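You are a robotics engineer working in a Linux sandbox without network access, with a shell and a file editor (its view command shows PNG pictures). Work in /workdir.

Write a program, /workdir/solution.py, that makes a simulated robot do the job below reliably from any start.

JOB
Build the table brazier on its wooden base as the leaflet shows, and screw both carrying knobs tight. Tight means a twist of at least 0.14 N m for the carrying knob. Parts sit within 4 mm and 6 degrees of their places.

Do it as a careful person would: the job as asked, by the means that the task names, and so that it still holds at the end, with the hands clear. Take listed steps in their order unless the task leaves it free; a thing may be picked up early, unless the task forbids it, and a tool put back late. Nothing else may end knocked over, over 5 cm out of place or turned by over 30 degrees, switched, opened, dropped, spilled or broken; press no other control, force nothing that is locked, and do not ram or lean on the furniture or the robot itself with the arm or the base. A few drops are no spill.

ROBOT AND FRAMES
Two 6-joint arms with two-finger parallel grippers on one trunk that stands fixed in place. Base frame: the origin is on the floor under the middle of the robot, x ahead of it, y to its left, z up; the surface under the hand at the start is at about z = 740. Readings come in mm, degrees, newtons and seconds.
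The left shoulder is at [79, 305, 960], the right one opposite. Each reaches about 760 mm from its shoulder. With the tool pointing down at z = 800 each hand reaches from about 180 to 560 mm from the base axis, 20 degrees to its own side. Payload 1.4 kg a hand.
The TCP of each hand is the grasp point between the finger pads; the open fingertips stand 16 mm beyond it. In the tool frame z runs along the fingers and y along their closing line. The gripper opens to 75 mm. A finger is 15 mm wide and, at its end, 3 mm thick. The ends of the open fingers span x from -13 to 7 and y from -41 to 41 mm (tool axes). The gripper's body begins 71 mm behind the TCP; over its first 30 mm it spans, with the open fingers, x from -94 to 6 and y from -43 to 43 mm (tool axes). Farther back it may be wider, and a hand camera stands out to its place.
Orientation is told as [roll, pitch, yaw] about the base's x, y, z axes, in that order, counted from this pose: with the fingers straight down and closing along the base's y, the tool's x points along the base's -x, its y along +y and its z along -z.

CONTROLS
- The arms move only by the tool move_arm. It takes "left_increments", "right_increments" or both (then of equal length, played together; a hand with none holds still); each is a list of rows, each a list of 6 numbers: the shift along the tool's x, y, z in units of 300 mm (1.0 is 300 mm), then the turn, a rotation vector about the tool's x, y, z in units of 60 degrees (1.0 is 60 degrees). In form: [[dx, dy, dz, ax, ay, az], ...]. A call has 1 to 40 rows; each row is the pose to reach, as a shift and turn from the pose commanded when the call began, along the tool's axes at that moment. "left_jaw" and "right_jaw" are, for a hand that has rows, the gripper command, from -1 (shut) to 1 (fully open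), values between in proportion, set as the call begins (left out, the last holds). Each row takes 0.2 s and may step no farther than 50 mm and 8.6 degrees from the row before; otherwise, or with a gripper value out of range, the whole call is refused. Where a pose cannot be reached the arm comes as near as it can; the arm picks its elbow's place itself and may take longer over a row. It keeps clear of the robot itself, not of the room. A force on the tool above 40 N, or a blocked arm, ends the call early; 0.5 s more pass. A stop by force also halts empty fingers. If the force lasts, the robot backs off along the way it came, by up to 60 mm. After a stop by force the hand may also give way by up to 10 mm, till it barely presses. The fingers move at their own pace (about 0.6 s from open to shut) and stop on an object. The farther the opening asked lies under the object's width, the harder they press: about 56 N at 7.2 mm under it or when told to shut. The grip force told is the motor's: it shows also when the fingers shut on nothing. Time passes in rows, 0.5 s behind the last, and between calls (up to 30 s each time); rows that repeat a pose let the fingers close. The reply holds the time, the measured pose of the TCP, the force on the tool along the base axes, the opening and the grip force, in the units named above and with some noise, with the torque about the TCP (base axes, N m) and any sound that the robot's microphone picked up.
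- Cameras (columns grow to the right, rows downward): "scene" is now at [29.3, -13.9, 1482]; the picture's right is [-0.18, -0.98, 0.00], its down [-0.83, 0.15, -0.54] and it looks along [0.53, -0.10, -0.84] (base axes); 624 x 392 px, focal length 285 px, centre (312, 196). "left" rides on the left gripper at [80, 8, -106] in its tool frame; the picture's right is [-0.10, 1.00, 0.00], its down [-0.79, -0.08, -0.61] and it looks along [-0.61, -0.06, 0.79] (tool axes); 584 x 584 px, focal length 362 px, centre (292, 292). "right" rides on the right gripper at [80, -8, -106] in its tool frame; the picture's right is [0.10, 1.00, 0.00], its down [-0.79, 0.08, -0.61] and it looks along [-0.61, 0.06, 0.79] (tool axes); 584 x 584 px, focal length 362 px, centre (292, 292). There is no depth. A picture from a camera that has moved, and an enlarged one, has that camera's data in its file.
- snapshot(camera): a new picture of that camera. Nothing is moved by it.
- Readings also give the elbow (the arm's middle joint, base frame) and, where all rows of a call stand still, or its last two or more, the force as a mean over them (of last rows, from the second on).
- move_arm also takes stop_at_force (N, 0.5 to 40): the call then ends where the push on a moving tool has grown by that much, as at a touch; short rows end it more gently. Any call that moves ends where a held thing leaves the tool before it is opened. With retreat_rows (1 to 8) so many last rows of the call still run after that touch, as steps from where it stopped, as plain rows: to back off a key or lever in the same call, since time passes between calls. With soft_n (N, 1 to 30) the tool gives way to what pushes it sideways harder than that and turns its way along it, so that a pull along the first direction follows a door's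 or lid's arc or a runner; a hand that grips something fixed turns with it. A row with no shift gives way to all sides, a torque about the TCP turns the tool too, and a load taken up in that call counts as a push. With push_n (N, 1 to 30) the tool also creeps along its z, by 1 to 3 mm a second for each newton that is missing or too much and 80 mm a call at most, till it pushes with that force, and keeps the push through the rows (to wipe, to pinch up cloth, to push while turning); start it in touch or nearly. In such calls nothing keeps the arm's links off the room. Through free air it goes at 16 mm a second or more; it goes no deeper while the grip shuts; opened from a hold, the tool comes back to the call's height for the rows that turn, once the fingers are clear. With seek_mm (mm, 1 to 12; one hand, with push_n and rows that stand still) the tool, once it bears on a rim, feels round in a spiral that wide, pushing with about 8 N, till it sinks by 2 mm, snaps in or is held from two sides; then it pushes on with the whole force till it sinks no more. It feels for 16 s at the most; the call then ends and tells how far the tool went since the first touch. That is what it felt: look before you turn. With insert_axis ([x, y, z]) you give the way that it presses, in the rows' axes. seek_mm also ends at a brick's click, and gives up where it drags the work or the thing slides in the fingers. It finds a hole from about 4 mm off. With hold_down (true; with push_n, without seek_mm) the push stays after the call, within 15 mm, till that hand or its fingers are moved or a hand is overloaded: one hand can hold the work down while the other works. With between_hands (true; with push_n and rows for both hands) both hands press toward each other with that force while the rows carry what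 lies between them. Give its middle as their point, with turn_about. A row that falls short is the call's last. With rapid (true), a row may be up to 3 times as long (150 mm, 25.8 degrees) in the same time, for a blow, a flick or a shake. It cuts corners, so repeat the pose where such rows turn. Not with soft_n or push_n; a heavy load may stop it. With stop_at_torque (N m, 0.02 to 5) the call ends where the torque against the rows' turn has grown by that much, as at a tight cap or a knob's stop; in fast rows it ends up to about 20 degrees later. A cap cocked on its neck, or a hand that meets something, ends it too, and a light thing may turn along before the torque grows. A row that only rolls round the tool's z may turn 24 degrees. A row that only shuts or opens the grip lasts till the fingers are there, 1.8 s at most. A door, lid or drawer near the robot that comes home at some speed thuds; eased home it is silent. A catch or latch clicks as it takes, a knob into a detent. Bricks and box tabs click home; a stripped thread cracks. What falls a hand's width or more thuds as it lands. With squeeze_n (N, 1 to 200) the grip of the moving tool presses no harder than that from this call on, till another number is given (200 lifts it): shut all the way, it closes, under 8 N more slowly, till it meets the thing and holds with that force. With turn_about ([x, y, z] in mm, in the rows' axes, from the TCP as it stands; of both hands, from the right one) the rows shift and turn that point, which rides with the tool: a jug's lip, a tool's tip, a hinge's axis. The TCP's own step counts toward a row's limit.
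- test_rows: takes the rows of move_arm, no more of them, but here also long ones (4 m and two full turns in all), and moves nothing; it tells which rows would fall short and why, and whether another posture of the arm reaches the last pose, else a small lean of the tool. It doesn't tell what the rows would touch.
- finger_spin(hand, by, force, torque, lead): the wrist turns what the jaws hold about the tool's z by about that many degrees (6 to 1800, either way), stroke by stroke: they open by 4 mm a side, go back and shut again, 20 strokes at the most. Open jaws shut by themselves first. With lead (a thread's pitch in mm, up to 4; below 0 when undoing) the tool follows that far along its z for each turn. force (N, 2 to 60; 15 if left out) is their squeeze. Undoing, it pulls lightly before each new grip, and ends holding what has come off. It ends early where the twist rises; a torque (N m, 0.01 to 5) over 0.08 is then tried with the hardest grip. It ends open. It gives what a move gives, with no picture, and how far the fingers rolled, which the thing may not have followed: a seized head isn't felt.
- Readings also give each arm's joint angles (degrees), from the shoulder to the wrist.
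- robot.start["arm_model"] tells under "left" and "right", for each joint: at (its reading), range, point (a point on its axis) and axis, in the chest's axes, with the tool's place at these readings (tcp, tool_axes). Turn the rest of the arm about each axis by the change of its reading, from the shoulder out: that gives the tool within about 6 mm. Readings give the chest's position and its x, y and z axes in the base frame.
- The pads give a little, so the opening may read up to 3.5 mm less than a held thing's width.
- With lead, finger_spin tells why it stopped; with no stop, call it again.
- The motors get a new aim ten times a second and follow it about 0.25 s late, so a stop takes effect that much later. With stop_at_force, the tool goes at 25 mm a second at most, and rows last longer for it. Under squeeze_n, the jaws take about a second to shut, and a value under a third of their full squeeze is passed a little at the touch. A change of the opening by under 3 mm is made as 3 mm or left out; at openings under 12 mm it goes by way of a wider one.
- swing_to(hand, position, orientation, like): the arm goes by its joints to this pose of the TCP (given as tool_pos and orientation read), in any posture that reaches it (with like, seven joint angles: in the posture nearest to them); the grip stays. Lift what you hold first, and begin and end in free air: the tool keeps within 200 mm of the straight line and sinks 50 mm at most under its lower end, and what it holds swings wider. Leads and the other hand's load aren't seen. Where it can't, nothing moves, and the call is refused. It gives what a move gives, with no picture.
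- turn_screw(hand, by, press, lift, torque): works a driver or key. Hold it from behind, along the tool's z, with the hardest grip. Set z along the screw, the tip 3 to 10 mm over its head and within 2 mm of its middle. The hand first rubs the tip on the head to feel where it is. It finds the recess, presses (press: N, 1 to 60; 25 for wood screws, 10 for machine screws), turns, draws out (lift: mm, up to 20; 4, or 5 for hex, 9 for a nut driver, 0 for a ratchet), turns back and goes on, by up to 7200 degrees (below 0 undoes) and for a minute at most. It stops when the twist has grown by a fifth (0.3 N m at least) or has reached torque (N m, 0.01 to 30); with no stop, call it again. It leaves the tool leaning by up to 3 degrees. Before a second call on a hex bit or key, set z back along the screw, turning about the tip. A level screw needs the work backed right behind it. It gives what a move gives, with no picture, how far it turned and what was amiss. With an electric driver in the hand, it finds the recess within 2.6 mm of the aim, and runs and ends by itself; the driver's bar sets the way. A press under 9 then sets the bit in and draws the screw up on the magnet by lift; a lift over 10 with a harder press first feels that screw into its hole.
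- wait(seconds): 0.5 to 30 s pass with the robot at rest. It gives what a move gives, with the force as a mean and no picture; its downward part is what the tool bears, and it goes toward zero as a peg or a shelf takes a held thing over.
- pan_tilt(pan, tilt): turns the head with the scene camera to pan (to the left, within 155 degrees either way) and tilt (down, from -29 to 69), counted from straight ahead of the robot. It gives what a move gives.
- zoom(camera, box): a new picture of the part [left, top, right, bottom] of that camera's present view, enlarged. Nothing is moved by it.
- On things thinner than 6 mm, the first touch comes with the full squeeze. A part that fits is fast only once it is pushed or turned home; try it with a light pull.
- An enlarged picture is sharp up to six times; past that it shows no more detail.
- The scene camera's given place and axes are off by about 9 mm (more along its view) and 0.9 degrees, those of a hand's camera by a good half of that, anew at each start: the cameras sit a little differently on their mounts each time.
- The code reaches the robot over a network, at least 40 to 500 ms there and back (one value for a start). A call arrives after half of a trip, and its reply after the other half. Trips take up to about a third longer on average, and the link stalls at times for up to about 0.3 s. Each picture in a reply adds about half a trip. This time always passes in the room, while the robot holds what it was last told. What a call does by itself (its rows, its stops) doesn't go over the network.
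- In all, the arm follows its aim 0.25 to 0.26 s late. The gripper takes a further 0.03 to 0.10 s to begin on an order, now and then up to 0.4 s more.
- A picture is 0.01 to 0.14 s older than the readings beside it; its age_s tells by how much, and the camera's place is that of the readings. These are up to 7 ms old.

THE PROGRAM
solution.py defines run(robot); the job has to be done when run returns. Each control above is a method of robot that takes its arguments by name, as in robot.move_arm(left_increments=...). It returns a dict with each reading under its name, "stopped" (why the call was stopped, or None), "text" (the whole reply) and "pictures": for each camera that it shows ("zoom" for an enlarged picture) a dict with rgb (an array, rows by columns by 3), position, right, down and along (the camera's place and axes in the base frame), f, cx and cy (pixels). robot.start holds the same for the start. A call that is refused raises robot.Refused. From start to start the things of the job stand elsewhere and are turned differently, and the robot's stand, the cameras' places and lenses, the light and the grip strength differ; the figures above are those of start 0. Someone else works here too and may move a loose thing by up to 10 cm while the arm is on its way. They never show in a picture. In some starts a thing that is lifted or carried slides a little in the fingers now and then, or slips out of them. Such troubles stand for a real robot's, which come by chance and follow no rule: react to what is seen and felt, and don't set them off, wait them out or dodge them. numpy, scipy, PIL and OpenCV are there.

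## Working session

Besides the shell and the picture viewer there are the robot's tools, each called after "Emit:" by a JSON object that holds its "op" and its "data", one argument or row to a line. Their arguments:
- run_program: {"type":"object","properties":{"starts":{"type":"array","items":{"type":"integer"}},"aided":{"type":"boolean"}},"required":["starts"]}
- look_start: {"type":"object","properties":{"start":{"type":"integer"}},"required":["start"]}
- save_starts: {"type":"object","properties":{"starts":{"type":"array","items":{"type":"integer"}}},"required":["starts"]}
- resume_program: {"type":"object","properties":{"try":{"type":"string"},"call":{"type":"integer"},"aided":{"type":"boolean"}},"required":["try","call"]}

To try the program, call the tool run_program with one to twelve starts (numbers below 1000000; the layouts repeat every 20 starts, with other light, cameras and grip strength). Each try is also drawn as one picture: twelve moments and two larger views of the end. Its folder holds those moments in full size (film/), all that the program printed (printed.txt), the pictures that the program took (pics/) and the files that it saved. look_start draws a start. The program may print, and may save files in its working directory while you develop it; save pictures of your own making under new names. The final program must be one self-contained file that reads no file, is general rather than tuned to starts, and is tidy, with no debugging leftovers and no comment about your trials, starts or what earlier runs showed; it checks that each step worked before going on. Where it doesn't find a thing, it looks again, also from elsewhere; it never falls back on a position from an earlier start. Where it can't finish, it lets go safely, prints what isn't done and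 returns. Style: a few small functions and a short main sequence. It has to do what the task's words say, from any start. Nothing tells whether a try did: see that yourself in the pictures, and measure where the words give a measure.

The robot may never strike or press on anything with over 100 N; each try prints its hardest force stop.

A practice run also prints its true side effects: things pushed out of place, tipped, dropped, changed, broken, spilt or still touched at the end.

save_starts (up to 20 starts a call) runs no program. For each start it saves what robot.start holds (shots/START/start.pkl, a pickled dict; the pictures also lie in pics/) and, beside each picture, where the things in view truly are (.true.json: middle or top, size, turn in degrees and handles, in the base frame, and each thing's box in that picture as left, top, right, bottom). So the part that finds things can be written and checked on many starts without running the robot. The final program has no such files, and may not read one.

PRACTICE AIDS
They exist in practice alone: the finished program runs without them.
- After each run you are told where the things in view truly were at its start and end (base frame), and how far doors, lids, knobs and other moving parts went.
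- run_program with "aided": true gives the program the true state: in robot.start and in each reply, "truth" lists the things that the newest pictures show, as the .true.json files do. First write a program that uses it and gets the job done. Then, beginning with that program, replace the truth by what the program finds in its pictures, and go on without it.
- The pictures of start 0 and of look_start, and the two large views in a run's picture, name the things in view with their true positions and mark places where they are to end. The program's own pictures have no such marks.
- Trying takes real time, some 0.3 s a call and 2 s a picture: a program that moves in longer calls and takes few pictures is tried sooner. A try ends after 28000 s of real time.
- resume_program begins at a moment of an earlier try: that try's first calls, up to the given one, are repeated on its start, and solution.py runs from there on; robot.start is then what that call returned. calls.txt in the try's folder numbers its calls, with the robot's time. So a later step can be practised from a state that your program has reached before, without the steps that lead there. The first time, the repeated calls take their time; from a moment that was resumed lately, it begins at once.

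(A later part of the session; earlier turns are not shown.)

View /workdir/tmp/m.png

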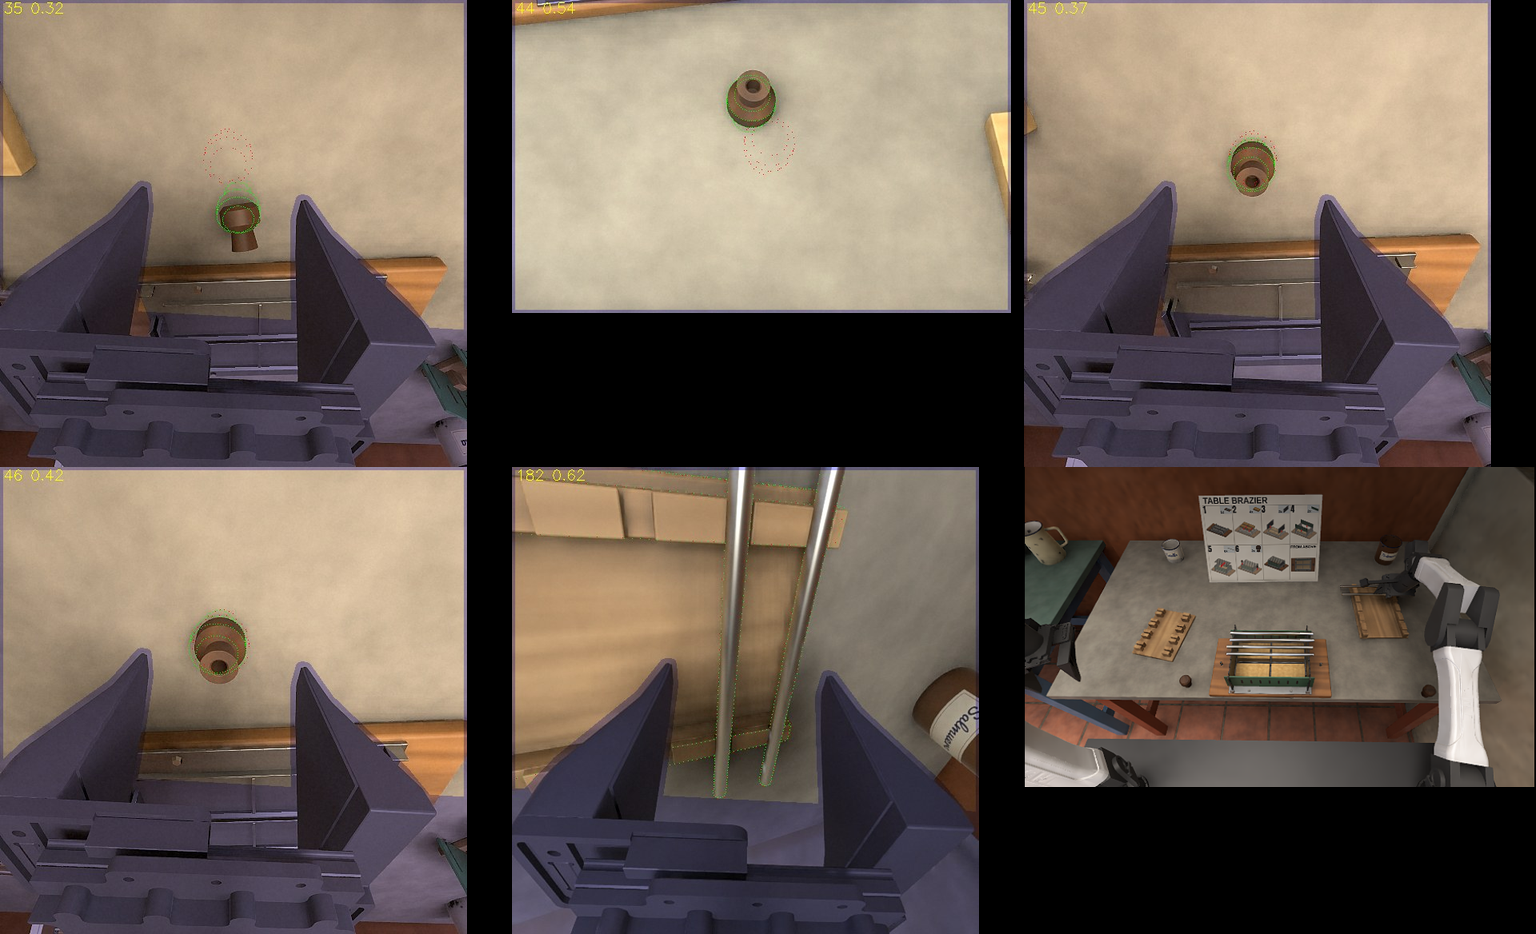

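```bash
cd /workdir; ls; wc -l src/*; cat src/build.sh; cat hooks.py
```

```text
__pycache__
bak
dev
lg.sh
mont.py
pics
resume.py
runs
shots
solution.py
src
start0
tmp
  129 src/a_geometry.py
  153 src/b_models.py
    2 src/build.sh
  173 src/c_fitting.py
  274 src/d_world.py
   97 src/e_search.py
  327 src/f_steps.py
  237 src/g_build.py
  107 src/hooks.py
 1499 total
#!/bin/sh
cd /workdir/src; cat [a-g]_*.py "$@" > ../solution.py; python -m py_compile ../solution.pycat: hooks.py: No such file or directory
```

```bash
cd /workdir; cat src/a_geometry.py src/b_models.py
```

```text
"""Builds the table brazier: firebricks, end plates, side plates, grill bars, carrying knobs.

Things are found by colour in the head camera's picture and then measured by fitting a model
of their edges to the pictures. The same fits calibrate the arms and the cameras. The base and
the racks are slid into reach where the hands cannot work on them; the racks are slid back.

Lengths are in mm, angles in degrees, poses are 4 x 4 matrices. A part's own x runs along its
length, its y across the faces that are gripped and its z upward.
"""
from contextlib import suppress
from itertools import product

import cv2
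import numpy as np
from numpy.linalg import norm
from scipy.ndimage import maximum_filter1d
from scipy.spatial import ConvexHull
from scipy.spatial.transform import Rotation

TABLE = 740.0


class Trouble(Exception):
    """A step did not come out as it should."""


# ---------------------------------------------------------------- poses

def pose(position, axes=np.eye(3)):
    T = np.eye(4)
    T[:3, :3], T[:3, 3] = axes, position
    return T


def shift(x=0.0, y=0.0, z=0.0):
    return pose((x, y, z))


def turn(axis, angle):
    i, j = {"x": (1, 2), "y": (2, 0), "z": (0, 1)}[axis]
    T = np.eye(4)
    T[i, i] = T[j, j] = np.cos(np.radians(angle))
    T[j, i] = np.sin(np.radians(angle))
    T[i, j] = -T[j, i]
    return T


def inv(T):
    return pose(-T[:3, :3].T @ T[:3, 3], T[:3, :3].T)


def move(T, points):
    return np.asarray(points, float) @ T[:3, :3].T + T[:3, 3]


def twist(x):
    """The pose of a shift x[:3] and a rotation vector x[3:]."""
    return pose(x[:3], Rotation.from_rotvec(x[3:], degrees=True).as_matrix())


def between(A, B):
    """The twist that leads from pose A to pose B, in A's axes."""
    D = inv(A) @ B
    return np.r_[D[:3, 3], Rotation.from_matrix(D[:3, :3]).as_rotvec(degrees=True)]


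def steps(A, B, length, angle=7.0):
    """Poses on the straight way from A to B, without A."""
    x = between(A, B)
    n = int(max(norm(x[:3]) / length, norm(x[3:]) / angle)) + 1
    return [A @ twist(x * k / n) for k in range(1, n + 1)]


def on_table(x, y, yaw):
    return shift(x, y, TABLE) @ turn("z", yaw)


def yaw_of(T):
    return np.degrees(np.arctan2(T[1, 0], T[0, 0]))


def spread(*deviations):
    return np.diag(np.square(deviations, dtype=float))


def slope(function, n):
    """Derivative at zero of a function from n numbers to a pose."""
    T = function(np.zeros(n))
    return np.array([between(T, function(e * 1e-3)) * 1e3 for e in np.eye(n)]).T


# ---------------------------------------------------------------- kinematics

DOWN = turn("y", 180)
LINKS = np.array([264.0, 252.25, 74.0])
WRIST_TO_TCP = np.array([44.0, 0.0, 166.33])
JOINT_LOW = np.array([-135, -80, 23, -70, -80, -117])
JOINT_HIGH = np.array([135, 112, 155, 100, 80, 117])


def hub(side):
    return np.array([60.0, 300.0 * side, 960.0])


def joint_places(side, q):
    """Where the shoulder, the elbow and the two wrist joints are."""
    lean = np.radians(np.cumsum(q[1:4]))
    out, up = (np.r_[0, np.cumsum(LINKS * f(lean))] for f in (np.sin, np.cos))
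    return hub(side) + move(turn("z", q[0]), np.c_[20 + out, 0 * out, up])


def forward(side, q):
    wrist = turn("z", q[0]) @ turn("y", sum(q[1:4])) @ turn("x", q[4]) @ turn("z", q[5])
    return pose(joint_places(side, q)[-1]) @ wrist @ pose(WRIST_TO_TCP)


def joints(side, T):
    """Joint angles for a tool pose; out of reach, the elbow comes out straight."""
    w = move(T, -WRIST_TO_TCP) - hub(side)
    swing = np.degrees(np.arctan2(w[1], w[0]))
    R = turn("z", -swing) @ T
    pitch = np.arctan2(R[0, 2], R[2, 2]) % (2 * np.pi)
    u, v = norm(w[:2]) - 20 - LINKS[2] * np.sin(pitch), w[2] - LINKS[2] * np.cos(pitch)
    bend = np.arccos(np.clip((u * u + v * v - LINKS[:2] @ LINKS[:2]) / (2 * LINKS[:2].prod()), -1, 1))
    lift = np.arctan2(u, v) - np.arctan2(LINKS[1] * np.sin(bend), LINKS[0] + LINKS[1] * np.cos(bend))
    rest = [lift, bend, pitch - lift - bend, -np.arcsin(np.clip(R[1, 2], -1, 1)), np.arctan2(R[1, 0], R[1, 1])]
    return np.r_[swing, np.degrees(rest)]


# ---------------------------------------------------------------- models of the things

PLAIN, WOOD, STEEL, GREEN, DARK = (0, 0, 0), (0, 1, 0), (0, -1, 0), (0, 0, 1), (-1, 0, 0)
YELLOW, BROWN = (0, 0.9, 0.4), (-0.7, 0.7, 0)
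EDGE_SAMPLE = np.dtype([(name, float, 3) for name in ("at", "along", "face1", "face2", "tint")] + [("weight", float)])


class Shape:
    """Convex solids with samples along their edges. A tint tells how a solid differs from its
    background in brightness, warmth and greenness."""

    def __init__(self, solids, planes, edges):
        self.solids, self.planes, self.edges = solids, planes, edges

    def inside(self, points, own=-1):
        return np.any([((points @ h[:, :3].T + h[:, 3]).max(1) < -1e-3) & (own != k)
                       for k, h in enumerate(self.planes)], 0)

    def hides(self, eye, points):
        hidden = np.zeros(len(points), bool)
        for h in self.planes:
            a, b = h[:, :3] @ eye + h[:, 3] + 0.15, points @ h[:, :3].T + h[:, 3] + 0.15
            k = np.flatnonzero(~((a > 0) & (b > 0)).any(1))
            t = a / np.where(np.abs(a - b[k]) < 1e-9, 1e-9, a - b[k])
            hidden[k] |= np.where(a > 0, t, 0).max(1) < np.where(b[k] > 0, t, 1).min(1)
        return hidden

    def placed(self, T):
        edges = self.edges.copy()
        edges["at"] = move(T, edges["at"])
        for name in ("along", "face1", "face2"):
            edges[name] = edges[name] @ T[:3, :3].T
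        return Shape([move(T, s) for s in self.solids], [h @ inv(T) for h in self.planes], edges)

    def untinted(self):
        edges = self.edges.copy()
        edges["tint"] = 0
        return Shape(self.solids, self.planes, edges)

    def __add__(self, other):
        return Shape(self.solids + other.solids, self.planes + other.planes, np.r_[self.edges, other.edges])


def shape_of(*groups, spacing=3.0):
    """A shape from (tint, solids) groups, without the edges where solids merge."""
    solids, planes, rows, owner = [], [], [], []
    for tint, corners in ((tint, corners) for tint, group in groups for corners in group):
        hull = ConvexHull(corners)
        for i, m in product(range(len(hull.simplices)), range(3)):
            j = hull.neighbors[i, m]
            faces = hull.equations[[i, j], :3]
            if j > i and faces[0] @ faces[1] < 0.9999:
                a, b = corners[np.delete(hull.simplices[i], m)]
                length = norm(b - a)
                n = max(1, round(length / spacing))
                rows += [(a + (k + 0.5) / n * (b - a), (b - a) / length, *faces, tint, length / n / spacing)
                         for k in range(n)]
                owner += [len(solids)] * n
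        solids.append(corners)
        planes.append(np.unique(hull.equations.round(5), axis=0))
    shape = Shape(solids, planes, np.array(rows, EDGE_SAMPLE))
    at, face1, face2, owner = shape.edges["at"], shape.edges["face1"], shape.edges["face2"], np.array(owner)
    merged = shape.inside(at + 0.1 * (face1 + face2))
    for a, b in ((face1, face2), (face2, face1)):
        beyond = b - a * (a * b).sum(1)[:, None]
        beyond = at + 0.4 * beyond / norm(beyond, axis=1)[:, None]
        merged |= shape.inside(beyond - 0.1 * a, owner) & ~shape.inside(beyond + 0.1 * a, owner)
    return Shape(solids, planes, shape.edges[~merged])


def box(xs, ys, zs):
    return np.array(list(product(xs, ys, zs)), float)


def block(x, y, bottom, top):
    return box((-x, x), (-y, y), (bottom, top))


def lathe(*profile, n=24):
    angles = np.arange(n) * 2 * np.pi / n
    return np.array([[r * np.cos(a), r * np.sin(a), z] for r, z in profile for a in angles])


def tooth(x0, x1, root, tip, cut0, cut1, cut_height, half=1.5):
    """A piece of plate from x0 to x1 whose corners at the tip are cut off."""
    shoulder = tip - np.sign(tip - root) * cut_height
    corners = [(x0, root), (x1, root), (x1, shoulder), (x1 - cut1, tip), (x0 + cut0, tip), (x0, shoulder)]
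    return np.array([[x, y, z] for x, z in corners for y in (-half, half)], float)


def mirrored(solids, xs=(1, -1), ys=(1, -1)):
    return [s * (x, y, 1) for s in solids for x in xs for y in ys]


def base_shape():
    ways = np.array([w for w in product((0, 1, 2.4), repeat=3) if w.count(1) and sum(w) < 3.5])
    corner = (170, 91, 5.6) + 5 * ways / norm(ways, axis=1)[:, None]
    board = np.vstack(mirrored([corner, corner * (1, 1, -1)])) + (0, 0, 10.6)
    holders = [tooth(108, 112, 24, 46, 2.3, 0, 4, 45), tooth(100, 104, 24, 46, 0, 2.3, 4, 45)]
    ridges = [tooth(3, 7, 24, 29, 0, 2, 4, 96)[:, [1, 0, 2]], tooth(63.2, 67.4, 24, 29, 2, 0, 4, 96)[:, [1, 0, 2]],
              box((-1, 1), (8, 62), (24, 28))]
    lug = tooth(87, 91, 24, 38, 2.5, 0, 5, 6)[:, [1, 0, 2]] + (106, 0, 0)
    stud = lathe((4, 21.2), (4, 31.5), (3, 33.5), n=12) + (150, 0, 0)
    fittings = mirrored(holders + [stud], ys=[1]) + mirrored(ridges, xs=[1]) + mirrored([lug])
    return shape_of((WOOD, [board]), (STEEL, [block(118, 92, 21.2, 24)]), (PLAIN, fittings))


def end_plate_shape():
    teeth = [tooth(23 * k - 5.9, 23 * k + 5.9, 77, 84, 1.2, 1.2, 2.6) for k in range(-2, 3)]
    ends = mirrored([tooth(63.1, 71.8, 77, 84, 1.2, 2, 3), tooth(76.2, 86, 43.5, 84, 2, 0, 4)], ys=[1])
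    return shape_of((PLAIN, [block(86, 1.5, 0, 43.5), block(71.8, 1.5, 43.5, 77)] + teeth + ends))


def side_plate_shape():
    feet = [tooth(-103.8, 103.8, 34.5, 0, 3.4, 3.4, 3.5)] + mirrored([tooth(108.2, 120, 34.5, 0, 3.4, 0, 3.5)], ys=[1])
    vents = [block(2.5, 1.9, 22, 44) + (25 * k, 0, 0) for k in range(-3, 4)]
    return shape_of((GREEN, [block(120, 1.5, 34.5, 62)] + feet), ((0, 0, -1), vents))


def bar_shape():
    return shape_of((PLAIN, [lathe((5, -120), (5, 120), n=16)[:, [2, 0, 1]]]))


def knob_shape():
    return shape_of((BROWN, [lathe((11, 0), (9, 14)), lathe((9, 14), (16, 21), (16, 32), (11.5, 37))]), spacing=1.5)


def plate_rack_shape():
    blocks = [box((36, 60), (y + 2 * s, y + 13 * s), (10, 30)) for y in (23, 69) for s in (1, -1)]
    return shape_of((WOOD, [block(70, 92, 0, 10)]), (PLAIN, mirrored(blocks)))


def bar_rack_shape():
    return shape_of((WOOD, [block(80, 112, 0, 8)]), (PLAIN, mirrored([box((59, 75), (-112, 112), (8, 26.5))], ys=[1])))


FINGER = [(13.5, 6.7, -5.5, 2.75), (-13.7, 7.4, -25.8, 6.9), (-49.6, 8.5, -47.2, 20.5), (-64.5, 6.2, -62, 26)]
GRIPPER_BODY = box((-94, 8), (-75, 75), (-100, -60))
HAND_CAMERA = box((55, 110), (-30, 30), (-140, -88))


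def finger_solids(width):
    """The fingers in the tool's frame, from their sections (z, front x, back x, thickness)."""
    cuts = [np.array([[x, width / 2 + y, z] for x, y in ((front, 0), (front, thick), (back, 0), (back, 0.8 * thick))])
            for z, front, back, thick in FINGER]
    return mirrored([np.vstack(cuts[k:k + 2]) for k in range(3)], xs=[1])


def hand_points(width):
    """Points of the open hand that have to stay clear of things."""
    return np.vstack(finger_solids(width) + [box((-94, -44, 6), (-45, 0, 45), [-71]), HAND_CAMERA])
```

```bash
cd /workdir; cat src/c_fitting.py
```

```text
# ---------------------------------------------------------------- fitting a shape to a picture

EDGE = 3.2


def edge_strength(across, along, tint):
    if any(tint):
        return np.maximum(0, -across @ np.float32(tint) - 0.7 * np.abs(along @ np.float32(tint)))
    return np.sqrt(np.maximum(0, (across * across - along * along) @ np.ones(3, np.float32)))


def pixel(image, uv):
    h, w = image.shape[-2:]
    return np.clip(uv[..., 1] + 0.5, 0, h - 1).astype(int), np.clip(uv[..., 0] + 0.5, 0, w - 1).astype(int)


class View:
    """A picture as brightness, warmth and greenness, with a mask of what the robot hides."""

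    def __init__(self, picture, arm=None):
        self.arm, self.f = arm, picture["f"]
        self.centre = np.array([picture["cx"], picture["cy"]]) - 0.5
        u, _, vt = np.linalg.svd(np.array([picture[k] for k in ("right", "down", "along")]).T)
        self.told = pose(picture["position"], u @ vt)
        r, g, b = cv2.GaussianBlur(np.float32(picture["rgb"]), (0, 0), 0.7).transpose(2, 0, 1)
        light = (r + g + b) / 3 + 6
        self.tone = np.dstack([light, (r - b) / light, (g - (r + b) / 2) / light])
        gradient = np.stack([cv2.Sobel(self.tone, cv2.CV_32F, 1 - k, k) for k in (0, 1)])
        gradient[..., 1:] *= light[..., None]
        grain = np.maximum(1.5 * np.median(np.abs(gradient[:, ::3, ::3]), axis=(0, 1, 2)), 2)
        self.gradient = gradient / np.float32(grain)
        self.mask = np.pad(np.zeros(np.array(light.shape) - 8, np.uint8), 4, constant_values=1)
        self.maps = {}

    def project(self, points):
        return points[..., :2] / np.maximum(points[..., 2:], 1) * self.f + self.centre

    def covered(self, solids, M, border=5):
        """The mask with these solids, at pose M before the camera, added to it."""
        mask = self.mask.copy()
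        for corners in solids:
            points = move(M, corners)
            hull = cv2.convexHull(self.project(points).clip(-2e4, 2e4).astype(np.int32))
            cv2.fillConvexPoly(mask, hull, 1)
            cv2.polylines(mask, [hull], True, 1, 2 * border + 1)
        return mask

    def edge_distances(self, tint):
        """For 16 directions, each pixel's distance from the nearest edge that faces that way."""
        if tint not in self.maps:
            maps = []
            for angle in np.arange(8) * np.pi / 8:
                c, s = np.float32([np.cos(angle), np.sin(angle)])
                kernel = np.zeros((7, 7), np.float32)
                for k in range(-3, 4):
                    kernel[3 + round(k * c), 3 - round(k * s)] += 1 / 7
                across, along = (cv2.filter2D(self.gradient[0] * p + self.gradient[1] * q, -1, kernel)
                                 for p, q in ((c, s), (-s, c)))
                step = np.array([round(s * 1.2), round(c * 1.2)])
                for sign in (1, -1) if any(tint) else (1,):
                    r = edge_strength(sign * across, along, tint)
                    edge = (r > EDGE) & (r >= np.roll(r, step, (0, 1))) & (r >= np.roll(r, -step, (0, 1)))
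                    maps.append(np.uint8(cv2.distanceTransform(np.uint8(~edge), cv2.DIST_L2, 3).clip(0, 250)))
            self.maps[tint] = np.array(maps[::2] + maps[1::2] if any(tint) else maps + maps)
        return self.maps[tint]


class Outline:
    """The edge samples of a shape at pose M that the camera sees past a screen of other solids."""

    def __init__(self, view, shape, M, mask, screen):
        e, eye = shape.edges, inv(M)[:3, 3]
        facing1, facing2 = (((eye - e["at"]) * e[face]).sum(1) > 0 for face in ("face1", "face2"))
        rim, crease = facing1 != facing2, facing1 & ((e["face1"] * e["face2"]).sum(1) < 0.8)
        X = move(M, e["at"])
        k = np.flatnonzero((rim | crease) & (X[:, 2] > 15) & (mask[pixel(mask, view.project(X))] == 0))
        k = k[~shape.hides(eye, e["at"][k])]
        if screen:
            k = k[~screen.hides(eye, e["at"][k])]
        e, X, rim = e[k], X[k], rim[k]
        self.view, self.at, self.uv, self.tint = view, e["at"], view.project(X), e["tint"] * rim[:, None]
        along = view.project(X + e["along"] @ M[:3, :3].T) - self.uv
        length = norm(along, axis=1) + 1e-9
        normal = along[:, ::-1] * (1, -1) / length[:, None]
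        outward = view.project(X + 0.1 * (e["face1"] + e["face2"]) @ M[:3, :3].T) - self.uv
        self.normal = normal * np.where((outward * normal).sum(1) < 0, -1, 1)[:, None]
        scale = view.f / X[:, 2]
        self.weight = (e["weight"] * np.minimum(1, 1.3 * length / scale) * np.minimum(1, scale)
                       * np.where(rim, 1, 0.5) * (1 + self.tint.any(1)))
        g = np.c_[self.normal, -(self.normal * X[:, :2]).sum(1) / X[:, 2]] * scale[:, None]
        self.slope = np.c_[g @ M[:3, :3], np.radians(np.cross(X - M[:3, 3], g)) @ M[:3, :3]]

    def scan(self, reach):
        """Offsets and strengths of the picture's edges across each sample."""
        offsets = np.arange(-reach, reach + 0.25, 0.5)
        normal = np.float32(self.normal)
        tangent = normal[:, ::-1] * np.float32([1, -1])
        lines = [np.float32((self.uv + tangent * k)[:, None] + normal[:, None] * offsets[:, None]) for k in range(-3, 4)]
        gx, gy = (sum(cv2.remap(g, p, None, cv2.INTER_CUBIC) for p in lines) / 7 for g in self.view.gradient)
        across, along = (gx * d[:, :1, None] + gy * d[:, 1:, None] for d in (normal, tangent))
        r = np.zeros(across.shape[:2])
        for tint in np.unique(self.tint, axis=0):
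            k = (self.tint == tint).all(1)
            r[k] = edge_strength(across[k], along[k], tint)
        peak = r == maximum_filter1d(r, 3, axis=1)
        peak[:, [0, -1]] = False
        before, after = np.roll(r, 1, 1), np.roll(r, -1, 1)
        fraction = np.clip(0.5 * (after - before) / np.maximum(2 * r - before - after, 1e-9), -0.5, 0.5)
        strength = peak * r ** 4 / (r ** 4 + EDGE ** 4) * np.sqrt(r / (maximum_filter1d(r, 11, axis=1) + 1e-9))
        return offsets + 0.5 * fraction, strength


def guesses(view, shape, M, cov, mask, screen):
    """The best few of many random poses round M, by the outline's distance from edges."""
    line = Outline(view, shape, M, 0 * mask, screen)
    J = line.slope[mask[pixel(mask, line.uv)] == 0]
    blur = np.median(np.sqrt(((J @ cov) * J).sum(1))) if len(J) > 2 else 0
    if cov[0, 0] > 30 * cov[1, 1]:
        return [M @ shift(k * np.sqrt(cov[0, 0])) for k in range(-2, 3)]
    if blur < 1.2:
        return [M]
    rng = np.random.default_rng(0)
    near = line.weight * (np.abs(line.uv - np.array(mask.shape[::-1]) / 2) < 380).all(1)
    k = rng.choice(len(near), 300, p=near / near.sum())
    tints, kind = np.unique(line.tint[k], axis=0, return_inverse=True)
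    maps = np.concatenate([view.edge_distances(tuple(t)) for t in tints])
    maps[:, mask > 0] = 255
    layer = kind.ravel() * 16 + np.rint(np.arctan2(*line.normal[k].T[::-1]) * 8 / np.pi).astype(int) % 16
    root = np.linalg.cholesky(cov)
    metric, Z = root.T @ J.T @ J @ root / len(J), np.zeros((1, 6))
    for i, width in enumerate(np.geomspace(max(blur / 2.5, 1.5), 1.2, 7)):
        step = 0.8 * np.linalg.cholesky(np.linalg.inv(np.eye(6) + metric / (1.5 * width) ** 2)) if i else 1.3 * np.eye(6)
        Z = np.r_[Z, Z[rng.integers(len(Z), size=1500)] + rng.normal(size=(1500, 6)) @ step.T]
        x = Z @ root.T
        points = line.at[k] @ Rotation.from_rotvec(-x[:, 3:], degrees=True).as_matrix() + x[:, None, :3]
        distance = maps[(layer, *pixel(mask, view.project(move(M, points))))]
        reward = np.exp(-0.5 * (np.arange(256) / width) ** 2)
        reward[255] = reward[distance].sum() / max(1, (distance < 255).sum())
        score = 80 * reward[distance].sum(1) / max(30, (distance < 255).sum(1).mean()) - 0.5 * (Z * Z).sum(1)
        ranked, Z = Z[np.argsort(-score)[:400]], np.zeros((0, 6))
        for z in ranked:
            if len(Z) < 30 and ((((Z - z) @ metric) * (Z - z)).sum(1) > width ** 2).all():
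                Z = np.r_[Z, [z]]
    return [M @ twist(root @ z) for z in Z[:3]]


def refine(view, shape, M, expected, cov, mask, screen):
    """Draws the outline onto the nearest edges; gives score, pose, covariance and share matched."""
    known = np.linalg.inv(cov)
    for widths in ((2, 2, 1.5, 1.5, 1.2), (1.2, 1, 1), (0.8, 0.8, 0.8)):
        line = Outline(view, shape, M, mask, screen)
        if line.weight.sum() < 8:
            return -np.inf, expected, cov, 0.0
        offset, strength = line.scan(3 * widths[0] + 1)
        J, prior, x = line.slope, between(M, expected), np.zeros(6)
        for width in widths:
            pull = strength * np.exp(-0.5 * ((offset - (J @ x)[:, None]) / width) ** 2)
            total = pull.sum(1) + 1e-9
            matched = line.weight * total / (total + 0.3)
            weighted = J.T * matched / (6 * width ** 2)
            information = weighted @ J + known
            x = np.linalg.solve(information, weighted @ ((pull * offset).sum(1) / total) + known @ prior)
        M = M @ twist(x)
    share = matched.sum() / line.weight.sum()
    return 100 * share - 0.5 * (x - prior) @ known @ (x - prior), M, np.linalg.inv(information), share


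def fit(view, shape, M, cov, mask, screen=None):
    """Pose before the camera, its covariance and the share of the outline found, for a shape expected at M."""
    results = [refine(view, shape, G, M, cov, mask, screen) for G in guesses(view, shape, M, cov, mask, screen)]
    return max(results, key=lambda result: result[0])[1:]
```

```bash
cd /workdir; cat src/d_world.py src/e_search.py
```

```text
# ---------------------------------------------------------------- what is known of the things

FOUND = 0.33
ROW_UNITS = (300, 300, 300, 60, 60, 60)


class Body:
    """A thing on the table (no holder), in or on another thing, or in a hand."""

    def __init__(self, name, shape, size, bottom=0.0):
        self.name, self.shape, self.holder, self.rel = name, shape, None, np.eye(4)
        self.slot = self.origin = None
        self.half, self.middle = np.array(size) / 2, np.array([0, 0, bottom + size[2] / 2])
        grid = [np.linspace(-h, h, int(h / 12) + 2) for h in self.half[:2]]
        self.points = box(*grid, (-self.half[2], self.half[2])) + self.middle

    def gap(self, T, points):
        """Distance of the points from this body's box, if it stood at T."""
        return (np.abs(move(inv(T), points) - self.middle) - self.half).max(-1)


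class World:
    """The things, and a Kalman filter over their places, the joints' offsets and the head camera's error."""

    def __init__(self, robot):
        self.robot, self.bodies = robot, []
        self.x = np.zeros(18)
        self.cov = spread(*[1.5, 1.5, 1.5, 2, 1.5, 2.5] * 2, 6, 6, 9, 0.6, 0.6, 0.6)
        self.arms = {side: Arm(self, side) for side in (1, -1)}
        self.overview = self.base = self.table = None

    def add(self, body):
        body.slot = np.arange(3) + len(self.x)
        self.x, self.cov = np.r_[self.x, 0, 0, 0], np.pad(self.cov, (0, 3))
        self.bodies.append(body)
        return body

    def put(self, body, T, doubt=5.0):
        """Notes that the body stands on the table near T."""
        body.holder, self.x[body.slot] = None, (T[0, 3], T[1, 3], yaw_of(T))
        self.cov[body.slot] = self.cov[:, body.slot] = 0
        self.cov[body.slot, body.slot] = np.square([doubt, doubt, doubt / 2])
        body.rel = np.eye(4)

    def pose(self, body, x=None):
        if body.holder is None:
            return on_table(*(self.x if x is None else x)[body.slot]) @ body.rel
        return (body.holder.pose if isinstance(body.holder, Arm) else self.pose(body.holder)) @ body.rel

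    def contents(self, holder):
        return [body for body in self.bodies if body.holder is holder]

    def model(self, body, without=None):
        return sum((part.shape.placed(part.rel) for part in self.contents(body) if part is not without), body.shape)

    def gap(self, points, without=()):
        """Distance of the points from everything that is not in a hand."""
        others = [body for body in self.bodies if body not in without and not isinstance(body.holder, Arm)]
        return np.min([body.gap(self.pose(body), points) for body in others], 0)

    def move(self, ways, **jaws):
        """Leads one or both hands through their poses; gives the reason of a stop, if any."""
        commands = {arm: [arm.command_for(T) for T in way] for arm, way in ways.items()}
        rows = {arm.name + "_increments": [(between(arm.command, T) / ROW_UNITS).tolist() for T in way]
                for arm, way in commands.items()}
        try:
            reply = self.robot.move_arm(**rows, **jaws)
        except self.robot.Refused as refusal:
            return str(refusal)
        for arm, way in commands.items():
            arm.command = way[-1]
            arm.note(reply)
        return reply["stopped"]

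    def camera(self, view, x=None):
        x, arm = self.x if x is None else x, view.arm
        if not arm:
            return view.told @ twist(x[12:18])
        return forward(arm.side, joints(arm.side, view.told @ arm.told_mount) + x[arm.slot]) @ inv(arm.mount)

    def hands_away(self, but=()):
        for arm in self.arms.values():
            if arm not in but:
                arm.go_home()

    def head_view(self, reply):
        view = View(*reply["pictures"].values())
        for arm in self.arms.values():
            view.mask = view.covered(arm.solids(), inv(self.camera(view)))
        return view

    def look_over(self, pan=0, tilt=56):
        self.robot.pan_tilt(pan=pan, tilt=tilt)
        self.overview = self.head_view(self.robot.snapshot(camera="scene"))

    def zoom(self, T, radius):
        """An enlarged picture from the head of what lies round T."""
        centre = (inv(self.camera(self.overview)) @ T)[:3, 3]
        size = np.array(self.overview.mask.shape[::-1])
        half = size / 2 * np.clip(self.overview.f * radius / centre[2] / (0.36 * size[0]), 1 / 6, 1)
        middle = np.clip(self.overview.project(centre), half, size - half)
        return self.head_view(self.robot.zoom(camera="scene", box=[round(v) for v in np.r_[middle - half, middle + half]]))

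    def measure(self, view, body, doubt=1.0, without=None):
        """Fits a body on the table to the picture; gives its pose as seen from there."""
        used = np.r_[view.arm.slot if view.arm else 12 + np.arange(6), body.slot]

        def expected(dx):
            x = self.x.copy()
            x[used] += dx
            return inv(self.camera(view, x)) @ self.pose(body, x)

        before = self.cov.copy()
        before[body.slot, body.slot] += np.square([doubt, doubt, doubt / 3])
        M, H = expected(np.zeros(9)), slope(expected, 9)
        cov = H @ before[np.ix_(used, used)] @ H.T + spread(0.3, 0.3, 0.5, 0.1, 0.1, 0.1)
        if view.arm:
            tool = view.arm.mount
            play = slope(lambda d: tool @ twist(d) @ inv(tool) @ M, 6)
            cov += play @ spread(1.2, 1.2, 1.2, 0.4, 0.4, 0.4) @ play.T * (4 if view.arm.load else 1)
        mask = view.covered(without.shape.solids, M @ without.rel) if without else view.mask
        fitted, left, share = fit(view, self.model(body, without), M, cov, mask)
        if share < FOUND:
            raise Trouble(f"the {body.name} is not where it was expected")
        gain = before[:, used] @ H.T @ np.linalg.inv(cov)
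        self.x, self.cov = self.x + gain @ between(M, fitted), before - gain @ (cov - left) @ gain.T
        return self.camera(view) @ fitted

    def locate(self, view, part, doubt=1.0):
        """The pose of a part on the table, in a rack or on the base, as seen from this view."""
        if part.holder is None:
            return self.measure(view, part, doubt)
        return self.locate_in(view, self.measure(view, part.holder, doubt), part, part.play)

    def locate_in(self, view, T, part, play):
        """Fits a part that may lie off by `play` in its holder, which is seen at T."""
        screen = self.model(part.holder, without=part).placed(inv(part.rel))
        camera = self.camera(view)
        M, _, share = fit(view, part.shape, inv(camera) @ T @ part.rel, spread(*play), view.mask, screen)
        if share < FOUND:
            raise Trouble(f"a {part.name} is not on the {part.holder.name}")
        part.rel = inv(T) @ camera @ M
        return camera @ M


# ---------------------------------------------------------------- an arm

class Arm:
    """Moves the hand to true poses: joint offsets come from the filter, sag from the readings."""

    def __init__(self, world, side):
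        self.world, self.side, self.name = world, side, "left" if side > 0 else "right"
        self.slot = np.arange(6) + (0 if side > 0 else 6)
        self.note(world.robot.start)
        self.command, self.bias, self.calibrated = self.told, np.zeros(6), False
        self.mount = self.told_mount = inv(View(world.robot.start["pictures"][self.name]).told) @ self.told
        self.home = shift(250, 480 * side, 950) @ turn("z", 20 * side) @ DOWN

    @property
    def pose(self):
        return forward(self.side, joints(self.side, self.told) + self.world.x[self.slot])

    @property
    def load(self):
        return next(iter(self.world.contents(self)), None)

    def note(self, reply):
        axes = Rotation.from_euler("xyz", reply[self.name + "_orientation"], degrees=True).as_matrix()
        self.told, self.width = pose(reply[self.name + "_tool_pos"], axes) @ DOWN, reply[self.name + "_width"]
        self.torque = reply[self.name + "_wrist_torque"][2]
        if reply.get("stopped") or f"{self.name} hand out of reach" in reply["text"]:
            self.command, self.bias = self.told, np.zeros(6)

    def angles(self, T):
        return joints(self.side, T) - self.world.x[self.slot]

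    def freedom(self, T):
        """Degrees that the tightest joint has left at this pose."""
        q, true = self.angles(T), joints(self.side, T)
        return min((q - JOINT_LOW).min(), (JOINT_HIGH - q).min(), true[2] - JOINT_LOW[2] + 2)

    def drawn_in(self, T):
        """The pose, drawn toward the shoulder as far as is needed to reach it."""
        inward = (hub(self.side) - T[:3, 3]) * (1, 1, 0)
        options = (pose(inward / norm(inward) * d) @ T for d in range(0, 200, 4))
        return next((option for option in options if self.freedom(option) >= 0), T)

    def solids(self):
        places, ball = joint_places(self.side, joints(self.side, self.pose)), block(50, 50, -50, 50)
        hand = finger_solids(self.width) + [block(50, 75, -170, -60) - (44, 0, 0), np.r_[HAND_CAMERA, [(0, 0, -130)]]]
        return [np.r_[a + ball, b + ball] for a, b in zip(places, places[1:])] + [move(self.pose, s) for s in hand]

    def command_for(self, T):
        return forward(self.side, self.angles(T)) @ twist(self.bias)

    def aim(self, roll=0.0):
        """The true pose that the present command stands for, or the command rolled by some degrees."""
        told = self.command @ turn("z", roll) @ inv(twist(self.bias))
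        return forward(self.side, joints(self.side, told) + self.world.x[self.slot])

    def follow(self, poses, opening=None):
        jaw = {} if opening is None else {self.name + "_jaw": opening / 37.5 - 1}
        for k in range(0, len(poses), 40):
            if stopped := self.world.move({self: poses[k:k + 40]}, **jaw):
                raise Trouble(f"the {self.name} arm stopped: {stopped}")

    def line(self, T, step=15.0):
        self.follow(steps(self.aim(), T, step) + [T])

    def settle(self, T, tolerance=1.0, points=((0, 0, 0),), step=15.0):
        """Goes to T and corrects until these points of the tool are there."""
        self.line(T, step)
        for _ in range(8):
            error = (move(self.pose, points) - move(T, points)) * (1, 1, 0.5)
            if norm(error, axis=1).max() < tolerance:
                break
            self.bias = np.clip(self.bias + 0.7 * between(self.pose, T), *np.outer((-1, 1), (20, 20, 20, 5, 5, 5)))
            self.follow([T])

    def jaws(self, opening):
        self.follow([self.aim()] * 4, opening)

    def roll(self, angles, opening=None):
        self.follow([self.aim(angle) for angle in angles], opening)

    def grips(self, width):
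        return max(0.8, width - 4.5) < self.width < width + 2.5

    def travel(self, T):
        """Rises as far as things on the way demand, crosses over and comes down to T."""
        start, T = self.aim(), self.drawn_in(T)
        q0, q1 = joints(self.side, start), joints(self.side, T)
        n = int(max(np.abs(q1 - q0).sum() / 7, norm(T[:3, 3] - start[:3, 3]) / 22)) + 1
        way = [forward(self.side, q0 + (q1 - q0) * k / n) for k in range(n + 1)]
        points = hand_points(self.width)
        if self.load:
            points = np.r_[points, move(self.load.rel, self.load.points)]
        height = min(start[2, 3], T[2, 3])
        while True:
            raised = [shift(z=max(0, height - W[2, 3])) @ W for W in way]
            swept = np.vstack([move(W, points) for W in raised])
            if min(self.world.gap(swept).min(), swept[:, 2].min() - TABLE) > 16:
                break
            height += 8
        corners = [start] + [self.drawn_in(W) for W in raised] + [T]
        self.follow([W for A, B in zip(corners, corners[1:]) for W in steps(A, B, 30, 7.5)] + [T])

    def relax(self):
        """Stops pressing on whatever the hand touches."""
        self.bias = np.zeros(6)
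        self.line(self.pose)

    def go_home(self):
        if norm(between(self.aim(), self.home)) > 40:
            self.travel(self.home)

    def look(self):
        view = View(*self.world.robot.snapshot(camera=self.name)["pictures"].values(), self)
        self.told = view.told @ self.told_mount
        view.mask = view.covered(finger_solids(self.width) + [GRIPPER_BODY], self.mount)
        return view

    def find_camera(self):
        """Measures where the hand's camera sits from the outline of the fingers."""
        cov = spread(5, 5, 6, 0.35, 0.35, 0.35)
        for opening in (75, 45, 20, 60):
            self.jaws(opening)
            view = View(*self.world.robot.snapshot(camera=self.name)["pictures"].values(), self)
            mask = view.covered([GRIPPER_BODY], self.mount, 10)
            M, left, share = fit(view, shape_of((DARK, finger_solids(self.width)), spacing=2), self.mount, cov, mask)
            if share > FOUND:
                self.mount, cov = M, left + spread(0.3, 0.3, 0.3, 0.01, 0.01, 0.01)


# ---------------------------------------------------------------- searching the table

CELL = 3.0
MAP_X, MAP_Y = np.arange(100, 820, CELL), np.arange(-750, 750, CELL)


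def from_above(world, height):
    """The head's picture laid flat on a level over the table: log brightness, warmth and greenness
    against the table's own colour."""
    view = world.overview
    points = box(MAP_X, MAP_Y, [TABLE + height]).reshape(len(MAP_X), len(MAP_Y), 3)
    uv = np.float32(view.project(move(inv(world.camera(view)), points)))
    tone = cv2.remap(view.tone, uv, None, cv2.INTER_LINEAR, borderMode=cv2.BORDER_REPLICATE)
    tone[..., 0] = np.log(tone[..., 0])
    return np.moveaxis(tone - np.median(tone[60:180, 100:400], axis=(0, 1)), 2, 0)


def ramp(values, zero, one):
    return np.clip((values - zero) / (one - zero), 0, 1)


def spots(score, inside, around, yaws):
    """Poses, best first, where the score is high in the rectangles `inside` and low in the rest of `around`."""
    reach = int(norm(around) / CELL) + 1
    grid = box(*[np.arange(-reach, reach + 1) * CELL] * 2, [0]).reshape(2 * reach + 1, -1, 3)
    matches = []
    for yaw in yaws:
        x, y = np.abs(move(turn("z", -yaw), grid)).transpose(2, 0, 1)[:2]
        high = np.any([(x0 <= x) & (x <= x1) & (y <= y1) for x0, x1, y1 in inside], 0)
        low = (x <= around[0]) & (y <= around[1]) & ~high
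        matches.append(cv2.filter2D(np.float32(score), -1, np.float32(high / high.sum() - low / low.sum())))
    best, which = np.max(matches, 0), np.argmax(matches, 0)
    found = []
    while best.max() > 0.2 and len(found) < 8:
        i, j = np.unravel_index(best.argmax(), best.shape)
        found.append(on_table(MAP_X[i], MAP_Y[j], yaws[which[i, j]]))
        cv2.circle(best, (int(j), int(i)), int(1.3 * min(around) / CELL), 0, -1)
    return found


def candidates(world, body):
    """Poses at which the colours suggest this kind of thing."""
    light, warm, green = from_above(world, {"carrying knob": 28, "plate rack": 45}.get(body.name, 22))
    across = range(-180, 0, 4)
    if body.name == "base":
        return spots(ramp(warm, 0.1, 0.6), [(120, 175, 96)], (195, 116), across)
    if body.name == "bar rack":
        return spots(ramp(warm, 0.05, 0.4), [(0, 80, 112)], (110, 135), across)
    if body.name == "plate rack":
        plates = spots(ramp(green, 0.08, 0.25), [(0, 120, 35)], (150, 70), across)
        return [T @ turn("z", flip) @ shift(y=-46) for T in plates for flip in (0, 180)]
    if body.name == "firebrick":
        return spots(ramp(warm, 0.05, 0.3) * ramp(green, -0.04, 0), [(0, 48, 27)], (60, 39), range(-180, 0, 6))
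    return spots(ramp(warm, 0.05, 0.25) * ramp(light, 0.3, -0.1), [(0, 15, 15)], (30, 30), [0])


def find(world, body, known):
    """Looks for a thing where it was last, then where the colours suggest it, clear of the known things."""
    last = world.pose(body)
    for T in [last] * bool(world.table) + candidates(world, body):
        centre = move(T, [(0, 0, 10)])
        if any(other.gap(world.pose(other), centre)[0] < 8 for other in known):
            continue
        world.put(body, T, doubt=18 if body.name == "plate rack" else 7)
        try:
            world.measure(world.zoom(T, body.half.max() + 30), body)
            return True
        except Trouble:
            world.put(body, last)
    return False


def search(world, bodies):
    """Finds these things, turning the head to other sides for those that don't show."""
    missing = list(bodies)
    for pan, tilt in ((0, 56), (22, 52), (-22, 52), (0, 67), (0, 44)):
        world.look_over(pan, tilt)
        for body in missing[:]:
            if find(world, body, [b for b in world.bodies if b not in missing and b.holder not in missing]):
                missing.remove(body)
        if not missing:
            return
    raise Trouble(f"no {missing[0].name} is to be seen")


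def table_edges(world):
    """Front, right and left edge of the table: the first long lines beyond the things on it."""
    tone = from_above(world, 0)
    points = np.vstack([move(world.pose(body), body.points) for body in world.bodies])
    (i0, i1), (j0, j1) = (np.searchsorted(axis, (v.min(), v.max())) for axis, v in zip((MAP_X, MAP_Y), points.T))
    along_x, along_y = (norm(np.roll(tone, 2, axis) - np.roll(tone, -2, axis), axis=0) for axis in (1, 2))
    front = np.flatnonzero(np.median(along_x[:i0, j0:j1], axis=1) > 0.12)
    sides = np.flatnonzero(np.median(along_y[i0:i1], axis=0) > 0.1)
    return (MAP_X[max(front, default=i0)], MAP_Y[max(sides[sides < j0], default=j0)],
            MAP_Y[min(sides[sides > j1], default=j1)])
```

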